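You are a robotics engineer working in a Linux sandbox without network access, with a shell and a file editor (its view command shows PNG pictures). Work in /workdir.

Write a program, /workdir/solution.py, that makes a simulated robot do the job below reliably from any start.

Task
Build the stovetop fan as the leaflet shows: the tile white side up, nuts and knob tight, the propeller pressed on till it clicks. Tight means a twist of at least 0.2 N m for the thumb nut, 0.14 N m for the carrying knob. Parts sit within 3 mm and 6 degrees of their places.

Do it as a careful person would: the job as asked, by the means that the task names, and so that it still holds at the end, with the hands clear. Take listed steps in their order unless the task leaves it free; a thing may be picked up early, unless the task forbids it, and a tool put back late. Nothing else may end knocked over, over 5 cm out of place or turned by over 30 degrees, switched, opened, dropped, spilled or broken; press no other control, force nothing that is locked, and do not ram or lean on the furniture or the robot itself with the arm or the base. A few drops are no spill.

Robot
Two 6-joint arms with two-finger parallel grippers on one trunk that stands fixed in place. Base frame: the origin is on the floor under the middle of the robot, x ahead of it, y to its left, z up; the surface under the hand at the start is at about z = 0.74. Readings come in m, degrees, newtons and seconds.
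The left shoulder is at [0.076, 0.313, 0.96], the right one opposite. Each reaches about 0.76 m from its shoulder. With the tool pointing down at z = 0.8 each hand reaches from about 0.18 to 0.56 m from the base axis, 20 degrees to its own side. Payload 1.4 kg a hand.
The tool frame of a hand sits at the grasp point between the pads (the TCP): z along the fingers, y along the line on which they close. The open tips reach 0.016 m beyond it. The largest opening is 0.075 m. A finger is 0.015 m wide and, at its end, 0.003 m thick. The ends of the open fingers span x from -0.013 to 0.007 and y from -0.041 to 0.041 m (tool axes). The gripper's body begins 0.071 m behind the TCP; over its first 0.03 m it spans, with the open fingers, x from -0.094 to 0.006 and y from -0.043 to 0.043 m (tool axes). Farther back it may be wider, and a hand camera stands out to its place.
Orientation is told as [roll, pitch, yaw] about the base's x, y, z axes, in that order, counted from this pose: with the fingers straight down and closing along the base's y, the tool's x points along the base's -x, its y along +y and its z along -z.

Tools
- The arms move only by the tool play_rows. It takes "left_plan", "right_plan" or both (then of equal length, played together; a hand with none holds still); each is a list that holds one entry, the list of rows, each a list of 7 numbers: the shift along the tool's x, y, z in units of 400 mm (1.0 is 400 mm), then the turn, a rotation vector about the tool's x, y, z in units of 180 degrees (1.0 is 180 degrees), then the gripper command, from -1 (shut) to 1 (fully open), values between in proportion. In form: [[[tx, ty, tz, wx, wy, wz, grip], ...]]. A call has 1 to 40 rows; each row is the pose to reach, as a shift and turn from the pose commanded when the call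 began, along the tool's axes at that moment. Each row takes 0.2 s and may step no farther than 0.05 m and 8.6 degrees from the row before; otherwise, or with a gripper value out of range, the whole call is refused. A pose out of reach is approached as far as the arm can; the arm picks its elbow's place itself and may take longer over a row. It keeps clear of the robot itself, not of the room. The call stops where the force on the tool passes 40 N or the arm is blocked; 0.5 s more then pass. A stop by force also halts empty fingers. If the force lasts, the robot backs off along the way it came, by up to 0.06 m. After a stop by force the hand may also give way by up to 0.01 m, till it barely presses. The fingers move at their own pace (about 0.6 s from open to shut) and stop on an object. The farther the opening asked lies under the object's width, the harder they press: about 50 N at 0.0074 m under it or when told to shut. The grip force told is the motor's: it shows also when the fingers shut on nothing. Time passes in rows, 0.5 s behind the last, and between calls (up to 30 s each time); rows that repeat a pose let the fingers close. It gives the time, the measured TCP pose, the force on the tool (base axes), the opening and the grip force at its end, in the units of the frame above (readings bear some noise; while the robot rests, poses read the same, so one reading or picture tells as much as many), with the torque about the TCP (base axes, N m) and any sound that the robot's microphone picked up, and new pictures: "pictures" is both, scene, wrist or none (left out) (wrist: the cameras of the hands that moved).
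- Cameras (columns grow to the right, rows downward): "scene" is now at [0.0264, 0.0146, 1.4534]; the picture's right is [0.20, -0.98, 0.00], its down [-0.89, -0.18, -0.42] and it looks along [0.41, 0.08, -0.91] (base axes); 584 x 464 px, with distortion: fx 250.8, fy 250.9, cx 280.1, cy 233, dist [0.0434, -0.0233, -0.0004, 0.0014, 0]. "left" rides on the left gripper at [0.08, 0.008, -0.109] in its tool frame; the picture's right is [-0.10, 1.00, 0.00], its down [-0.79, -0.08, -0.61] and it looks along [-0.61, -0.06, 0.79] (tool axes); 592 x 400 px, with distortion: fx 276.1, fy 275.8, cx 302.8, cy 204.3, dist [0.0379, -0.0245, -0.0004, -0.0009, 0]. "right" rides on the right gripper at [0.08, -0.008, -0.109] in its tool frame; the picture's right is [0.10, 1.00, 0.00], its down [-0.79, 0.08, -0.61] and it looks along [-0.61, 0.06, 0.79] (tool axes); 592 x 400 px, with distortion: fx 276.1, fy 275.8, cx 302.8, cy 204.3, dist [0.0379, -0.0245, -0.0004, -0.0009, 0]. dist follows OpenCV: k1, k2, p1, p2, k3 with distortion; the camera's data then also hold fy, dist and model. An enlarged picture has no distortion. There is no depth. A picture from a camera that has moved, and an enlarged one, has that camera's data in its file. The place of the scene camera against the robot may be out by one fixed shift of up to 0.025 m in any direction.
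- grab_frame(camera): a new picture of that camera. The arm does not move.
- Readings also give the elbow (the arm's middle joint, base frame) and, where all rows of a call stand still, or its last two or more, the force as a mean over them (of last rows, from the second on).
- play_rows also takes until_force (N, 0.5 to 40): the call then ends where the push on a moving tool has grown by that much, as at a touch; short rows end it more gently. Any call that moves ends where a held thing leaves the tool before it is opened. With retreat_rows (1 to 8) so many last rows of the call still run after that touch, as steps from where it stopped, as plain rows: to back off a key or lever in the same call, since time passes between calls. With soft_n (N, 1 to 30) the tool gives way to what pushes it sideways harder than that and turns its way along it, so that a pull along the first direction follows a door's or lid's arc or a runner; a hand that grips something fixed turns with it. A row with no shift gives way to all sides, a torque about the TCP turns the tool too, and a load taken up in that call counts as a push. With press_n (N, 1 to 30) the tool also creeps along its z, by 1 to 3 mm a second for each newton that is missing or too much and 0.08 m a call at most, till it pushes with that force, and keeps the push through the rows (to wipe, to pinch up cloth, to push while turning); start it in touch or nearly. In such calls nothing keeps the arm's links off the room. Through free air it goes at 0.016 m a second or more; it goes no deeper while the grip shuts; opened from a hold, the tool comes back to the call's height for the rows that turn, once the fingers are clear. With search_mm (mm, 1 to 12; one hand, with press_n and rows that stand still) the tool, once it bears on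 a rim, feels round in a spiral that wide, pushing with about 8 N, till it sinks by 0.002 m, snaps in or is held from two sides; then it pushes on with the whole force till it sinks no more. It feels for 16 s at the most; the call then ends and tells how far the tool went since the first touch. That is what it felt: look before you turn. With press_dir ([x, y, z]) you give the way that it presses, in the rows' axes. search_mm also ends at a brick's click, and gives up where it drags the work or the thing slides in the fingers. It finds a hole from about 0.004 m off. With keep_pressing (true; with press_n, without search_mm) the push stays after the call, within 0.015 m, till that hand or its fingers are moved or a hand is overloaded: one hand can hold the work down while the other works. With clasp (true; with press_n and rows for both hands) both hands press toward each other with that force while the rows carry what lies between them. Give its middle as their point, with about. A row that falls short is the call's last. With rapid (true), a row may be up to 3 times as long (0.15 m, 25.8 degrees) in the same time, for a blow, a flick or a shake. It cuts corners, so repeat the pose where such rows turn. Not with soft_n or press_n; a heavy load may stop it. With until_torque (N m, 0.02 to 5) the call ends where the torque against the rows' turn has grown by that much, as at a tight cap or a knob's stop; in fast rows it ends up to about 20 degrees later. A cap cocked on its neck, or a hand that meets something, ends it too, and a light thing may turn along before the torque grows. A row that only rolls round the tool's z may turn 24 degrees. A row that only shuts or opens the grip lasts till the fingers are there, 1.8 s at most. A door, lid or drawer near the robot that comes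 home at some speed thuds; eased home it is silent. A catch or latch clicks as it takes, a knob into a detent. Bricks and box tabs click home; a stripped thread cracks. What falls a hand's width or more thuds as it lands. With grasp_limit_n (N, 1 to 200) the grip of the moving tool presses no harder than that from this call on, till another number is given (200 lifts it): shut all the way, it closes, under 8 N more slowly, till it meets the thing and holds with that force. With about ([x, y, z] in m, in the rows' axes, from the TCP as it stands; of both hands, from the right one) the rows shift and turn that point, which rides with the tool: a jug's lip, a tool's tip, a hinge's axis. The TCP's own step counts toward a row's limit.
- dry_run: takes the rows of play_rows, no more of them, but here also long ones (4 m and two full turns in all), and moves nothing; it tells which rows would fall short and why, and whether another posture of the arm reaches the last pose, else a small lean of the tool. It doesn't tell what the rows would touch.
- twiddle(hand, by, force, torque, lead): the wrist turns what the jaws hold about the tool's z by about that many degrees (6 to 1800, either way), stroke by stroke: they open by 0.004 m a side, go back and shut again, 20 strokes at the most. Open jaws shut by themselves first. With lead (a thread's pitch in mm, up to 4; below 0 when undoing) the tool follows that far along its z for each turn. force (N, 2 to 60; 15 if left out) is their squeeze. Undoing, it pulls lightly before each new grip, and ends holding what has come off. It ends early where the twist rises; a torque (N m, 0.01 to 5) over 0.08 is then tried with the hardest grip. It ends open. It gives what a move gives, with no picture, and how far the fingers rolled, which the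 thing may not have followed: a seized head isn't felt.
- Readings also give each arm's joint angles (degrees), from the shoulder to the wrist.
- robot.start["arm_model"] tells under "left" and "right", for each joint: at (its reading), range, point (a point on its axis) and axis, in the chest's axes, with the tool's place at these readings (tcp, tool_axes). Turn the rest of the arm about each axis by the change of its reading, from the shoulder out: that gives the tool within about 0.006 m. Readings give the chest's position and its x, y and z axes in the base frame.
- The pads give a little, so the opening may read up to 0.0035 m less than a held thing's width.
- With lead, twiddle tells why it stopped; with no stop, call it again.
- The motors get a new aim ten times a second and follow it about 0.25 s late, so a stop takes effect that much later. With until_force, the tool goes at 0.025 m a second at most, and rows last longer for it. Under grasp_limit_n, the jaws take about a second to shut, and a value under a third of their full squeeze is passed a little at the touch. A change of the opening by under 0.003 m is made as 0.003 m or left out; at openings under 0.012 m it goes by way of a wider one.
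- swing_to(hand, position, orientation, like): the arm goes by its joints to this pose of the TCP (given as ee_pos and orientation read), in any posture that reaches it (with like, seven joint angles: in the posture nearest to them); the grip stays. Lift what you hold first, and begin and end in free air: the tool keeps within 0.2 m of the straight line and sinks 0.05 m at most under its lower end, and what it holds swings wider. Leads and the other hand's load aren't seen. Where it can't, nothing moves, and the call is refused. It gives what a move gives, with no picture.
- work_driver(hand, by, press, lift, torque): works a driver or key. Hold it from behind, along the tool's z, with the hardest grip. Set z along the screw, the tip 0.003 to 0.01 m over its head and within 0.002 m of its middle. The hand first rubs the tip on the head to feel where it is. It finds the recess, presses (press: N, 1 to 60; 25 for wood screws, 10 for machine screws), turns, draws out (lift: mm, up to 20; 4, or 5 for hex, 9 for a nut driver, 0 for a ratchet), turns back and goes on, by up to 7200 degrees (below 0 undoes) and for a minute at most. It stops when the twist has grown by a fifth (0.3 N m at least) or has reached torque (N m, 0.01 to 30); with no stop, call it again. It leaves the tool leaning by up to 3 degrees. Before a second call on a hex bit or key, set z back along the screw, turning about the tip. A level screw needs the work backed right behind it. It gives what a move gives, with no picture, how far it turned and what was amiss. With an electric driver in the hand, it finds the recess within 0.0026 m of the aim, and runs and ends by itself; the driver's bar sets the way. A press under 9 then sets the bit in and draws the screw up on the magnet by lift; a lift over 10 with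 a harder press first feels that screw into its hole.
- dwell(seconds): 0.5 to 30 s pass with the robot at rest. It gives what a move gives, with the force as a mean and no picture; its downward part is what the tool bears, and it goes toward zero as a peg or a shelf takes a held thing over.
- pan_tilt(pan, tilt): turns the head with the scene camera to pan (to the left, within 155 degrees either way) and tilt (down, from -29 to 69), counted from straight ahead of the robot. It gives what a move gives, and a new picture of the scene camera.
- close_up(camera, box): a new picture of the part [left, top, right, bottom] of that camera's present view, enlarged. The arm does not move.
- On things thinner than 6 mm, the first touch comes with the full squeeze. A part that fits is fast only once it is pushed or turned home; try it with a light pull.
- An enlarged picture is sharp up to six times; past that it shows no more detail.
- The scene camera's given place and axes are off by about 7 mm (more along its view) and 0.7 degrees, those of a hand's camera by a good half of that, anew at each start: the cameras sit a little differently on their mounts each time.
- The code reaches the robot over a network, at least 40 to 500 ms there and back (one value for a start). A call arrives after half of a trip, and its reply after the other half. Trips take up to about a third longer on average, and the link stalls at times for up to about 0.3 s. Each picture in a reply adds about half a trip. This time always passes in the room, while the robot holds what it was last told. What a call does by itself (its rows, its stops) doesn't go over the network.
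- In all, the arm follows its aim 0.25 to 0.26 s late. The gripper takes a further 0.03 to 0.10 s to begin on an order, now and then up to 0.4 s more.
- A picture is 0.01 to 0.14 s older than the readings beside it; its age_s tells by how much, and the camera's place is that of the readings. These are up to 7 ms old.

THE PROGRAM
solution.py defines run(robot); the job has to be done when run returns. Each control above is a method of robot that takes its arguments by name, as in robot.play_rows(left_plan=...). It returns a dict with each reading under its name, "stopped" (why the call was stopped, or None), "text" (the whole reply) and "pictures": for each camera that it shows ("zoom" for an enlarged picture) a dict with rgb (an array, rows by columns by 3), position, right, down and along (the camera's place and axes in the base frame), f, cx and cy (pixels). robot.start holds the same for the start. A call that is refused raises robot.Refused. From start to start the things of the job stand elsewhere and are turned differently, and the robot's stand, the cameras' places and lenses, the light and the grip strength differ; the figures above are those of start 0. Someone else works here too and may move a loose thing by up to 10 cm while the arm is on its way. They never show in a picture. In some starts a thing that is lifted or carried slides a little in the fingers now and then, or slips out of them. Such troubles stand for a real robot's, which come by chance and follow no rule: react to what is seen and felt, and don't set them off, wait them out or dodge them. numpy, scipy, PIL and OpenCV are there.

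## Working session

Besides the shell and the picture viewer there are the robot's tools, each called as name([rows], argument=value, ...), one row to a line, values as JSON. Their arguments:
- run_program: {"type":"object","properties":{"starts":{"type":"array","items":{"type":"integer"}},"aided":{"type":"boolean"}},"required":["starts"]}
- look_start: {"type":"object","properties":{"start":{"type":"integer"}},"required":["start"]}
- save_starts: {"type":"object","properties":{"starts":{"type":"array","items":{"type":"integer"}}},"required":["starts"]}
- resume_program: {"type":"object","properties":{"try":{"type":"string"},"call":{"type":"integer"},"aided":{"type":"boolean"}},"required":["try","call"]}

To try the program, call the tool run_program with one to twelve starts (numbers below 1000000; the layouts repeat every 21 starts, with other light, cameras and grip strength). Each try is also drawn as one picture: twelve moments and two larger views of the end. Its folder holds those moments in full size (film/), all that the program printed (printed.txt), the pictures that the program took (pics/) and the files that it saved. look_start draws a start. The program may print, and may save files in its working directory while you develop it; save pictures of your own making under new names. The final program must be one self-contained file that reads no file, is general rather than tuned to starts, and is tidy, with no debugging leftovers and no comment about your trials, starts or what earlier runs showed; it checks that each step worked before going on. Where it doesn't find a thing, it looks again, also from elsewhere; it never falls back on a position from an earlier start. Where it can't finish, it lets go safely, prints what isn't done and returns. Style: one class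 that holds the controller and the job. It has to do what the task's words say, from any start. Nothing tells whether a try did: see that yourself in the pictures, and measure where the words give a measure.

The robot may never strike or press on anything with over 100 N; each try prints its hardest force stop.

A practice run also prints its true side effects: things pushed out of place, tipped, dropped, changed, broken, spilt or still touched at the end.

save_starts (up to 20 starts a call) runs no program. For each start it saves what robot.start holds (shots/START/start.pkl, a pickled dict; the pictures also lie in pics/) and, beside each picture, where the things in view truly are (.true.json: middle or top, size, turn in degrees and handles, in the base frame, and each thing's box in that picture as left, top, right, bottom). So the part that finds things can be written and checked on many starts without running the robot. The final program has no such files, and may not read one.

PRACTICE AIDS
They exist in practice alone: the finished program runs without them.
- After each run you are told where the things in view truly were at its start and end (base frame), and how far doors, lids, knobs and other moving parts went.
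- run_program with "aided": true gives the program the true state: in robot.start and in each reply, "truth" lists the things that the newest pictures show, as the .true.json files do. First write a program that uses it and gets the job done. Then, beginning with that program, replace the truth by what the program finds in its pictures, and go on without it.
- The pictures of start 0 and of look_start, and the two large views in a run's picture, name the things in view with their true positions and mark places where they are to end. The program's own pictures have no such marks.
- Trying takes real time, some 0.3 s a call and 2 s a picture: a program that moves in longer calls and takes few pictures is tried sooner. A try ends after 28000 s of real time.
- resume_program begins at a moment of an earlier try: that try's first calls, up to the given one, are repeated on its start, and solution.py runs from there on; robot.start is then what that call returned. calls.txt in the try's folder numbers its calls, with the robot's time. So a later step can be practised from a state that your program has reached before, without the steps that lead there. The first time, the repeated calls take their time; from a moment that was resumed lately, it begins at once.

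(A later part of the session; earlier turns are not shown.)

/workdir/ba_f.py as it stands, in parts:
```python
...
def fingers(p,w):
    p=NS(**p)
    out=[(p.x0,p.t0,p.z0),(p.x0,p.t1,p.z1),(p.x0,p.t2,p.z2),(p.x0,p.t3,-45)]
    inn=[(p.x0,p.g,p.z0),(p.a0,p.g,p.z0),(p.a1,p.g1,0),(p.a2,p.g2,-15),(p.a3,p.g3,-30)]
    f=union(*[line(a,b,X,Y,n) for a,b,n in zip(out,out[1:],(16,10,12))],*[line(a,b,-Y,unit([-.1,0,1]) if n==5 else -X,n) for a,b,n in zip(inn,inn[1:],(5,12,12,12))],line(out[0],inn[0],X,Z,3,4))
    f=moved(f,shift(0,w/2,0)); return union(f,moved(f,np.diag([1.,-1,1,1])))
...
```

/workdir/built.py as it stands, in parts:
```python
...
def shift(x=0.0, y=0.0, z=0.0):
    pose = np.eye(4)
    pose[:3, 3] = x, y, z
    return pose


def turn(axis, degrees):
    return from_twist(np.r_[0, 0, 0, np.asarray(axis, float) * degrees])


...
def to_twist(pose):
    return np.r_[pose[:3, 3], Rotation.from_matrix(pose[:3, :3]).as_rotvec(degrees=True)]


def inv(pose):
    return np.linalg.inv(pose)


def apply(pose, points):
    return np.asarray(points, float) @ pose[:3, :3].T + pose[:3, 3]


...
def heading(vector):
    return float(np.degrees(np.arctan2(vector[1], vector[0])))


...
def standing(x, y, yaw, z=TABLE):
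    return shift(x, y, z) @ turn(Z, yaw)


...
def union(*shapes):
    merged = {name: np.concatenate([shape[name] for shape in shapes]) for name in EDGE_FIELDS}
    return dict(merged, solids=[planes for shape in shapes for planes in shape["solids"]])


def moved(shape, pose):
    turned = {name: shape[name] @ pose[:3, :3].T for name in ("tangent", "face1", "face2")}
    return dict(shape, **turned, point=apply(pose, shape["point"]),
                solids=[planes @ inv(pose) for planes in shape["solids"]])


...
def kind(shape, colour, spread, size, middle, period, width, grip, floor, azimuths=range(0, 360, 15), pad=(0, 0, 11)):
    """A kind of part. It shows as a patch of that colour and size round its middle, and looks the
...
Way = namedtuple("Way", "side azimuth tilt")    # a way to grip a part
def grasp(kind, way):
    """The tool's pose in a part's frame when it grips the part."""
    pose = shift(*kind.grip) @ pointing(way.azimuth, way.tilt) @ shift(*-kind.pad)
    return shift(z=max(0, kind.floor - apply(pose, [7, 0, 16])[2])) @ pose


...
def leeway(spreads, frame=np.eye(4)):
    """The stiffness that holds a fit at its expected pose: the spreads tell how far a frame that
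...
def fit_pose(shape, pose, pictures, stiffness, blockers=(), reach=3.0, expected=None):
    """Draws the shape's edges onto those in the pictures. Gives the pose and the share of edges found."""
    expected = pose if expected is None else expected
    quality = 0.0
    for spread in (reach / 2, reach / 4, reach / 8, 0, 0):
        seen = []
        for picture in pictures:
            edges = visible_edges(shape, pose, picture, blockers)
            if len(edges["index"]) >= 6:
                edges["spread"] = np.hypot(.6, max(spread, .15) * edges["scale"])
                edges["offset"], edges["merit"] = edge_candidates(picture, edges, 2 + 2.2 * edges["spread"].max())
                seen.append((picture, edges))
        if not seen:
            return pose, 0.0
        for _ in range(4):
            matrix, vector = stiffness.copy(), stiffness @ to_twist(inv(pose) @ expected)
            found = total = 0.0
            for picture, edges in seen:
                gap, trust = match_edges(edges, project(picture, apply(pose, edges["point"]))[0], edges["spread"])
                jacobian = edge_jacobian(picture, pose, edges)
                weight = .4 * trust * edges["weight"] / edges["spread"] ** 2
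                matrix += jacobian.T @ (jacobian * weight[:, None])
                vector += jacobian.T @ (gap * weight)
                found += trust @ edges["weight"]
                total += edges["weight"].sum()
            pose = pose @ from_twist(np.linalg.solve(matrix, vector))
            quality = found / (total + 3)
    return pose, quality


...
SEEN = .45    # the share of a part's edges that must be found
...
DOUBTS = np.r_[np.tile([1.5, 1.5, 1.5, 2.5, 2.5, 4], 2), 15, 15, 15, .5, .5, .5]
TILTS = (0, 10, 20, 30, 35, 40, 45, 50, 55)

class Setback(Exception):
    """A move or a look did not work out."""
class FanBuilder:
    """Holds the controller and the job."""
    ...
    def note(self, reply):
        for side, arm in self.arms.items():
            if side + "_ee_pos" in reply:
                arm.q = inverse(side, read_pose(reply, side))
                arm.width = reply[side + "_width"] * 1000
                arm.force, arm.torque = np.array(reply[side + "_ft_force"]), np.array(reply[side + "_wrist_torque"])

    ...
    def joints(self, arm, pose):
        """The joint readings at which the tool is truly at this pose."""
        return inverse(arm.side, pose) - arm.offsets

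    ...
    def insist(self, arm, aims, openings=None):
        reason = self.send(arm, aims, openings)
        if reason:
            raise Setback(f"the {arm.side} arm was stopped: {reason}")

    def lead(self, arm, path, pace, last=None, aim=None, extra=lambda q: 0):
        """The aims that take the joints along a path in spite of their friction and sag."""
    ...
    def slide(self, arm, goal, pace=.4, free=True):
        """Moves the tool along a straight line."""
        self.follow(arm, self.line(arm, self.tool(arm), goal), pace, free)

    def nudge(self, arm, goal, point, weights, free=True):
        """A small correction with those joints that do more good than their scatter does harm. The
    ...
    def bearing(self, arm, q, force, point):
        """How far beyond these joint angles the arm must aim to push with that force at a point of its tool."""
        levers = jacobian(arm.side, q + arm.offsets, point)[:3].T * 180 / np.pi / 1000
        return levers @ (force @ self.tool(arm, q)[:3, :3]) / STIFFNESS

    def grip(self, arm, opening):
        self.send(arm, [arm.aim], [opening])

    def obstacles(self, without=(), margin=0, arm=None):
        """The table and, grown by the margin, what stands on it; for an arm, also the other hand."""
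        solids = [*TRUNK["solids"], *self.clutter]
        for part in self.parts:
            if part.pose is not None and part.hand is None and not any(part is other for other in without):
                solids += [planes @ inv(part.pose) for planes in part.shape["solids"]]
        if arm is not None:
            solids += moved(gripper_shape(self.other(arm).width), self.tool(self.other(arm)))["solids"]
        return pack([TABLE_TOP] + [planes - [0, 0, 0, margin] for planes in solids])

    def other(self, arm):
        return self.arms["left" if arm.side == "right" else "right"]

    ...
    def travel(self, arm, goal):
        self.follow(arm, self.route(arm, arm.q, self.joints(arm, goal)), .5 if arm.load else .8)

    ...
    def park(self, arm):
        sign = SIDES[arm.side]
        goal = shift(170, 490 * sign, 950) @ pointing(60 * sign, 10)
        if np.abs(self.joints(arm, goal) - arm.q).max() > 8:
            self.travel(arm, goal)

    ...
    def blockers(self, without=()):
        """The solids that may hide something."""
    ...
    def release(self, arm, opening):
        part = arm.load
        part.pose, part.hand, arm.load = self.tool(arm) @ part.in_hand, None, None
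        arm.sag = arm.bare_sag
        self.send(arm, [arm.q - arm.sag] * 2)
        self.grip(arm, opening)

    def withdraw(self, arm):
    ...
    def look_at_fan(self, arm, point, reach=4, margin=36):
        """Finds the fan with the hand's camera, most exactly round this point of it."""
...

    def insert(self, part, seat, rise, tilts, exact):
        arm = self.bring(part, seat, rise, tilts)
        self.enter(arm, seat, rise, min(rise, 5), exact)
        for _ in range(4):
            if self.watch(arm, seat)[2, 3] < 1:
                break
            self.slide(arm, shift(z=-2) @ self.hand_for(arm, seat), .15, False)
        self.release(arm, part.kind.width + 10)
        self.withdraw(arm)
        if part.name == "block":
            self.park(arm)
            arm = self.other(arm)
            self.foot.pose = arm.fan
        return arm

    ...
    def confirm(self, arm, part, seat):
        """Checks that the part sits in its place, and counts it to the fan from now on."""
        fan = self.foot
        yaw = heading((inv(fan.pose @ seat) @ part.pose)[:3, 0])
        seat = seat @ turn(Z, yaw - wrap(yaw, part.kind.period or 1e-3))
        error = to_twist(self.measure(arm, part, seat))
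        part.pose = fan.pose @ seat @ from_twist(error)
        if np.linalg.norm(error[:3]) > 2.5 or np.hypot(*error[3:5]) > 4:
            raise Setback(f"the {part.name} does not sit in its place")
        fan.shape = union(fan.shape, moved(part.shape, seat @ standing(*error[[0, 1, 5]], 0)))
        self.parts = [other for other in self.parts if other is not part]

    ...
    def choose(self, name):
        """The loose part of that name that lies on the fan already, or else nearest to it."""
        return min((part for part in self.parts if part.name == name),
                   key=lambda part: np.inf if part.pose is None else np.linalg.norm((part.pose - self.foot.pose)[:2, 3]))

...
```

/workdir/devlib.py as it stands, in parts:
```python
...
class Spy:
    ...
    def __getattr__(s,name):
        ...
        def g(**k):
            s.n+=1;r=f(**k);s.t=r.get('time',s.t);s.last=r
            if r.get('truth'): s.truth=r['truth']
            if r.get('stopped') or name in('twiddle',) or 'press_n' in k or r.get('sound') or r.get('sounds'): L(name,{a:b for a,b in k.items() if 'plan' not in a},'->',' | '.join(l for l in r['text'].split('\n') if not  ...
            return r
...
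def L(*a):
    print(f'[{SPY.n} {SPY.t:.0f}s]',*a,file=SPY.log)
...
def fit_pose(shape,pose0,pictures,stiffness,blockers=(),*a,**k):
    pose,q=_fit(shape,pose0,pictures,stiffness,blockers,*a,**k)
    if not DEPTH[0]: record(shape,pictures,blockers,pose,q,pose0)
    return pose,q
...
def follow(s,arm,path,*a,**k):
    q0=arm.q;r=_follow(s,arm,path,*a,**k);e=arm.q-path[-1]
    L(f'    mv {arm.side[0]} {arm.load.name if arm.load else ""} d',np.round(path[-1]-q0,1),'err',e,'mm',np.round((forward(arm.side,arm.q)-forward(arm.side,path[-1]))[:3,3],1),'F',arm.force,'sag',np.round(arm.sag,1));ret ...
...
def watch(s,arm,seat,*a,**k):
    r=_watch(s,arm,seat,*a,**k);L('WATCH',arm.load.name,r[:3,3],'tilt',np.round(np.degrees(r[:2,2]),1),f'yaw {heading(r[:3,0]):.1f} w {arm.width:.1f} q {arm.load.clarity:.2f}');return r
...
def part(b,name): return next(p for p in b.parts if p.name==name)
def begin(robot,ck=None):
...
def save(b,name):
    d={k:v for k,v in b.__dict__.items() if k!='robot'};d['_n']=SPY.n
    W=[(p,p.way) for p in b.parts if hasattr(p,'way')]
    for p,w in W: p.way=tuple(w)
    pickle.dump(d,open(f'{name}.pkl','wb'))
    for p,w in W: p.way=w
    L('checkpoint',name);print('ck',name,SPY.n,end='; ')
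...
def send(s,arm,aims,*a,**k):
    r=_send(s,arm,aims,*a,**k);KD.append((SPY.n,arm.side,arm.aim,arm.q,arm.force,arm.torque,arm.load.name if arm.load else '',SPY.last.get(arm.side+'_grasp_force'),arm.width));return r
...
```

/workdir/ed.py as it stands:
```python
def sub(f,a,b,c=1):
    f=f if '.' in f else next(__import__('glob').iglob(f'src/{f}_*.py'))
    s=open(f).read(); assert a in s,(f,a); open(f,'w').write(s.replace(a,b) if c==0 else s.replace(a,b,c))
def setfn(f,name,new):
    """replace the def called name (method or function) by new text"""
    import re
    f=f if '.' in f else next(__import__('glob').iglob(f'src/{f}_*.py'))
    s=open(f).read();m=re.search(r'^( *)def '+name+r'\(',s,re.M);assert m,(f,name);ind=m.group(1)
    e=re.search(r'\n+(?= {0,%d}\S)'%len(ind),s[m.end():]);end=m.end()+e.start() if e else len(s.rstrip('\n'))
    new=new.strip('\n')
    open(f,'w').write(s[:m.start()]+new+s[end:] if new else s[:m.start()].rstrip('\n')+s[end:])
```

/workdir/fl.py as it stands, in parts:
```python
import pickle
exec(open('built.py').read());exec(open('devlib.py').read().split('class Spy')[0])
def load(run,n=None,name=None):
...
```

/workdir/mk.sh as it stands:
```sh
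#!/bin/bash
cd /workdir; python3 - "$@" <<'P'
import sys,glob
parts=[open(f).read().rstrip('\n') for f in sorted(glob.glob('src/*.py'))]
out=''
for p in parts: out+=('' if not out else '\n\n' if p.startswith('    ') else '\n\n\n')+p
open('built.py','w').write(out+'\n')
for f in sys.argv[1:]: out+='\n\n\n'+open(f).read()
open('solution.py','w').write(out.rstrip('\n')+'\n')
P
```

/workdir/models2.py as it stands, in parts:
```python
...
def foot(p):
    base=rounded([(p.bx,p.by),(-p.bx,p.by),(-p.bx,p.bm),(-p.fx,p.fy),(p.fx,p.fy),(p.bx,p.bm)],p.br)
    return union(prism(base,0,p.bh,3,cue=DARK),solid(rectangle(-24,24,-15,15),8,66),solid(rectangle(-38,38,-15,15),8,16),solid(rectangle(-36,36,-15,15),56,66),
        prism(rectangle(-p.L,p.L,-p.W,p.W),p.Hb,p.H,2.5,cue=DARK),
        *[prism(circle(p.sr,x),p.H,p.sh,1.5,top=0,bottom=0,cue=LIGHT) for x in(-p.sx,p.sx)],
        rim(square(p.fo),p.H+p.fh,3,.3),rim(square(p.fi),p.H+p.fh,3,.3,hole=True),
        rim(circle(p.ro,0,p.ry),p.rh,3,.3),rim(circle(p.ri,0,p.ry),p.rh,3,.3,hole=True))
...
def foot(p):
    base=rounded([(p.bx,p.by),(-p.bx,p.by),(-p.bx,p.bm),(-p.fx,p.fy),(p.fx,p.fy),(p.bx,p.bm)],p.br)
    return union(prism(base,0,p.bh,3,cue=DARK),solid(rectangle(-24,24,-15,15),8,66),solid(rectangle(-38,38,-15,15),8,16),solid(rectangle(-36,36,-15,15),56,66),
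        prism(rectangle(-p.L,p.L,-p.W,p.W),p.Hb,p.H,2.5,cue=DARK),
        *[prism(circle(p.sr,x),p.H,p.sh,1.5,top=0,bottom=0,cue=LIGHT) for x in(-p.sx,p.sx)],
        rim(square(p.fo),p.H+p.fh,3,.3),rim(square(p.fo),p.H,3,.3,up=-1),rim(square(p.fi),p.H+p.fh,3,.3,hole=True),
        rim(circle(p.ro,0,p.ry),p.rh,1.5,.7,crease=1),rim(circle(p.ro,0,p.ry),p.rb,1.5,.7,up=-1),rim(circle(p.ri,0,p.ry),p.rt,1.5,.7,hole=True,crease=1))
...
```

```bash
cd /workdir && cat > src/o_screwing.py <<'P'
    # ------------------------------------------------------------ nuts and knob

    def sweep(self, arm, part, seat):
        """The tool's poses on the fan along the longest stroke in which it has room to turn the part on."""
        best = []
        for tilt in (0, 10):
            ways = [Way(arm.side, azimuth % 360, tilt) for azimuth in range(720, 0, -SWEEP_STEP)]
            efforts = self.efforts(part, self.foot.pose @ seat, set(ways), 3, part.kind.width + 8)
            for easy, run in itertools.groupby(ways, lambda way: efforts.get(way, 99) - tilt < 30):
                run = list(run)
                if easy:
                    best = max(best, run[max(0, len(run) // 2 - 12):][:25], key=len)
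        return [seat @ grasp(part.kind, way) for way in best]

    def twist(self, arm):
        """The torque with which the tool turns something on, the wrist's own friction included."""
        return -arm.torque @ self.tool(arm)[:3, 2]

    def gauge(self, arm, part, seat, height):
        """How far over its seat the part is on its stud, where it is expected at that height."""
        picture = self.look_at_fan(arm, apply(seat, part.kind.middle))
        known = ([picture], leeway([.3, .3, 3, .3, .3, .1]), self.blockers([part]))
        pose, quality = max((fit_pose(part.shape, self.foot.pose @ seat @ shift(z=height + more), *known, 2)
                             for more in (0, 1.5)), key=lambda fit: fit[1])
        if quality < SEEN:
            raise Setback(f"the {part.name} does not show on its stud")
        part.pose = pose
        return (inv(self.foot.pose @ seat) @ pose)[2, 3]

    def straddle(self, arm, part, tool):
        """Centres the open fingers on a part of the fan; the tool's pose is given on the fan."""
        for _ in range(4):
            self.look_at_fan(arm, apply(tool, part.kind.pad))
            goal = self.foot.pose @ tool
            if np.linalg.norm(apply(goal, part.kind.pad) - apply(self.tool(arm), part.kind.pad)) < 1.8:
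                break
            self.nudge(arm, goal, part.kind.pad, np.diag([1, 1, 1, .5, .5, .2]), False)

    def run_down(self, arm, part, sweep, strokes):
        """Turns the part with so many strokes of a light grip, or till it begins to resist."""
        wide, light = part.kind.width + 8, part.kind.width - 2.5
        path = [self.joints(arm, self.foot.pose @ tool) for tool in sweep]
        for _ in range(strokes):
            back = self.lead(arm, path[::-1], 1)
            forth = self.lead(arm, path[1:], 1, path[0], back[-1])
            self.insist(arm, [arm.aim, *back, back[-1], back[-1], *forth],
                        [wide] * (len(back) + 2) + [light] * (len(forth) + 1))
            if self.twist(arm) > RESISTING:
                break
        self.let_go(arm, wide)

    def tighten(self, arm, part, sweep, torque):
        """One stroke in small steps, with a hard grip that also presses the fan to the table. Gives
        the greatest twist; it ends at the torque, or where the fingers or the fan slip."""
        def press(q):
            return self.bearing(arm, q, -PRESS * Z, part.kind.pad)

        self.follow(arm, [self.joints(arm, self.foot.pose @ tool) for tool in sweep[::-1]], 1, False)
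        self.straddle(arm, part, sweep[0])
        self.grip(arm, 0)
        if abs(arm.width - part.kind.width) > 4:
            raise Setback(f"the fingers do not hold the {part.name}")
        last, axis = arm.q, shift(*apply(self.foot.pose @ sweep[0] @ inv(grasp(part.kind, Way(arm.side, 0, 0))), Z))
        tool, twists, turned, strained = self.tool(arm), [0, 0], 0, 0
        axis = shift(*apply(tool, part.kind.pad))
        self.insist(arm, np.linspace(arm.aim, last - arm.sag + press(last), 5)[1:])
        while np.mean(twists[-2:]) < torque and turned < SWEEP_STEP * (len(sweep) - 1) and strained < 22:
            step = np.clip(25 * (torque - twists[-1]), 2, 9)
            turned, strained = turned + step, (strained + step) * (max(twists[-2:]) > RESISTING)
            q = self.joints(arm, axis @ turn(Z, -turned) @ inv(axis) @ tool)
            self.insist(arm, self.lead(arm, [q], 1, last, arm.aim, press))
            last = q
            twists.append(self.twist(arm))
        self.let_go(arm, part.kind.width + 8)
        return np.convolve(twists, [.5, .5]).max()

    def screw_down(self, part, seat, torque):
        """Runs a part that sits on its stud down the thread, and tightens it."""
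        fan, height = self.foot, THREAD
        sweeps = {side: self.sweep(arm, part, seat @ shift(z=2.5)) for side, arm in self.arms.items()}
        arm = self.arms[max(sweeps, key=lambda side: len(sweeps[side]))]
        sweep = sweeps[arm.side]
        if len(sweep) < 5:
            raise Setback(f"there is no room to turn the {part.name}")
        descent = SWEEP_STEP * (len(sweep) - 1) / 360 * PITCH
        self.park(self.other(arm))
        self.grip(arm, part.kind.width + 8)
        self.travel(arm, fan.pose @ shift(z=22) @ sweep[-1])
        self.look_at_fan(arm, seat[:3, 3], 15)
        for _ in range(10):
            height = self.gauge(arm, part, seat, height)
            self.slide(arm, fan.pose @ sweep[-1], free=False)
            strokes = int(min(height - .8, 1.6) / descent)
            if strokes < 1:
                break
            self.look_at_fan(arm, seat[:3, 3])
            self.run_down(arm, part, sweep, strokes)
            height -= strokes * descent
            self.slide(arm, fan.pose @ shift(z=22) @ sweep[-1])
        else:
            raise Setback(f"the {part.name} does not go down its stud")
        for _ in range(int(2 / descent)):
            if self.tighten(arm, part, sweep, torque) > torque - .05:
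                break
            self.look_at_fan(arm, seat[:3, 3])
        else:
            raise Setback(f"the {part.name} does not get tight")
        self.slide(arm, shift(z=22) @ self.tool(arm))
        return arm
P
cat > t.py <<'P'
from ed import *
sub('o','''        last, axis = arm.q, shift(*apply(self.foot.pose @ sweep[0] @ inv(grasp(part.kind, Way(arm.side, 0, 0))), Z))
        tool, twists, turned, strained = self.tool(arm), [0, 0], 0, 0
''','''        tool, last, twists, turned, strained = self.tool(arm), arm.q, [0, 0], 0, 0
''')
sub('k','TILTS = (','''THREAD, PITCH = 6.0, 1.0    # how far over its seat a nut or the knob meets the thread, and how far a turn takes it
SWEEP_STEP = 5
RESISTING = .21    # N m: above the twist that the wrist reads on a free thread
PRESS = 12.0    # N: what keeps the fan from turning on the table
TILTS = (''')
sub('k','''    def obstacles(self''','''    def let_go(self, arm, opening):
        """Takes the strain off the arm, and opens its fingers."""
        self.send(arm, np.linspace(arm.aim, arm.q - arm.sag, 5)[1:])
        self.grip(arm, opening)

    def obstacles(self''')
sub('m','''        self.send(arm, [arm.q - arm.sag] * 2)
        self.grip(arm, opening)
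''','''        self.let_go(arm, opening)
''')
sub('n','''        for _ in range(4):
            if self.watch(arm, seat)[2, 3] < 1:
                break
''','''        for _ in range(4):
            if self.watch(arm, seat)[2, 3] < slack:
                break
''')
sub('n','def insert(self, part, seat, rise, tilts, exact):','def insert(self, part, seat, rise, tilts, exact=.35, slack=1):')
sub('n','''        fan.shape = union(fan.shape, moved(part.shape, seat @ standing(*error[[0, 1, 5]], 0)))
''','''        fan.shape = union(fan.shape, moved(part.shape, seat @ standing(*error[[0, 1, 5]] / 2, 0)))
''')
sub('devlib.py',"""            if r.get('stopped') or name in('twiddle',) or 'press_n' in k or r.get('sound') or r.get('sounds'): L(""","""            odd=[x for x in r if not x.startswith(('left_','right_','chest','head','time','stopped','text','pictures','truth')) and 'times; it has' not in x]
            if odd: L('ODD',name,{x:r[x] for x in odd})
            if r.get('stopped') or name in('twiddle',) or 'press_n' in k: L(""")
open('devlib.py','a').write('''
_gauge=FanBuilder.gauge
def gauge(s,arm,p,seat,h):
    r=_gauge(s,arm,p,seat,h);L(f'GAUGE {p.name} {r:.2f} expected {h:.2f} fan',s.foot.pose[:2,3],f'{heading(s.foot.pose[:3,0]):.1f}');return r
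FanBuilder.gauge=gauge
_twist=FanBuilder.twist;TW=[]
def twist(s,arm):
    r=_twist(s,arm);TW.append(r);return r
FanBuilder.twist=twist
def logged(name):
    f=getattr(FanBuilder,name)
    def g(s,arm,p,sw,*a):
        TW.clear();r=f(s,arm,p,sw,*a);L(name.upper(),arm.side,len(sw),a,r,'T',np.array(TW),'fan',s.foot.pose[:2,3],f'{heading(s.foot.pose[:3,0]):.1f} hand',to_twist(inv(s.foot.pose@sw[-1])@s.tool(arm))[[0,1,2,5]]);return r
    setattr(FanBuilder,name,g)
logged('run_down');logged('tighten')
''')
P
python3 t.py; cat > dev_c.py <<'P'
@guarded
def run(robot):
    b=begin(robot,'044_start1/tight.pkl');b.note(robot.start)
    r=b.rear;f=b.front
    n=b.choose('nut');seat=shift(-60,0,90.6)
    b.slide(f,shift(z=22)@b.tool(f))
    b.confirm(f,n,seat)
    save(b,'nut1')
    n=b.choose('nut');seat=shift(60,0,90.6)
    a=b.insert(n,seat@shift(z=THREAD),6.4,(0,10),slack=2.5)
    save(b,'nut2on')
    a=b.screw_down(n,seat,.43)
    save(b,'nut2tight')
    b.confirm(a,n,seat)
    save(b,'nut2')
    n=b.choose('knob');seat=shift(0,0,175.5)
    a=b.insert(n,seat@shift(z=THREAD),3.2,(0,10),slack=2.5)
    save(b,'knobon')
    a=b.screw_down(n,seat,.34)
    save(b,'knobtight')
    b.confirm(a,n,seat)
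    save(b,'knob')
P
./mk.sh devlib.py dev_c.py
```

```text
(no output)
```

resume_program(try="044_start1", call=761)

```text
start 1: the program ran to its end; ended at 2252 s after 467 calls; force stops 0; side effects: none; picture: runs/046_start1/film.png
truly, at the start (base frame, m): fan foot middle [0.314, -0.025, 0.791], turned -60.0 degrees; round thermometer middle [0.57, -0.135, 0.747], turned -151.0 degrees; thermo tile middle [0.479, 0.093, 0.745], turned -38.0 degrees; finned block middle [0.587, 0.217, 0.79], turned -105.0 degrees; fan motor middle [0.453, -0.207, 0.755], turned -101.0 degrees; insulating spacer middle [0.545, 0.029, 0.745], turned 3.0 degrees; insulating spacer middle [0.477, 0.157, 0.745], turned 69.0 degrees; thumb nut middle [0.508, -0.279, 0.747], turned -176.0 degrees; thumb nut middle [0.381, -0.318, 0.747], turned 40.0 degrees; carrying knob middle [0.672, -0.027, 0.754], turned -23.0 degrees; propeller middle [0.539, -0.455, 0.755], turned 47.0 degrees
truly, at the end (base frame, m): fan foot middle [0.296, 0.057, 0.791], turned -22.0 degrees; round thermometer middle [0.282, 0.02, 0.755], turned -120.0 degrees; finned block middle [0.301, 0.07, 0.874], turned -22.0 degrees; fan motor middle [0.453, -0.207, 0.755], turned -101.0 degrees; thumb nut middle [0.359, 0.052, 0.838], turned 167.0 degrees; thumb nut middle [0.247, 0.096, 0.838], turned 139.0 degrees; carrying knob middle [0.302, 0.073, 0.93], turned 23.0 degrees; propeller middle [0.539, -0.455, 0.755], turned 47.0 degrees
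ck nut1 768; ck nut2on 807; ck nut2tight 1023; ck nut2 1028; ck knobon 1099; ck knobtight 1223; ck knob 1228;
```

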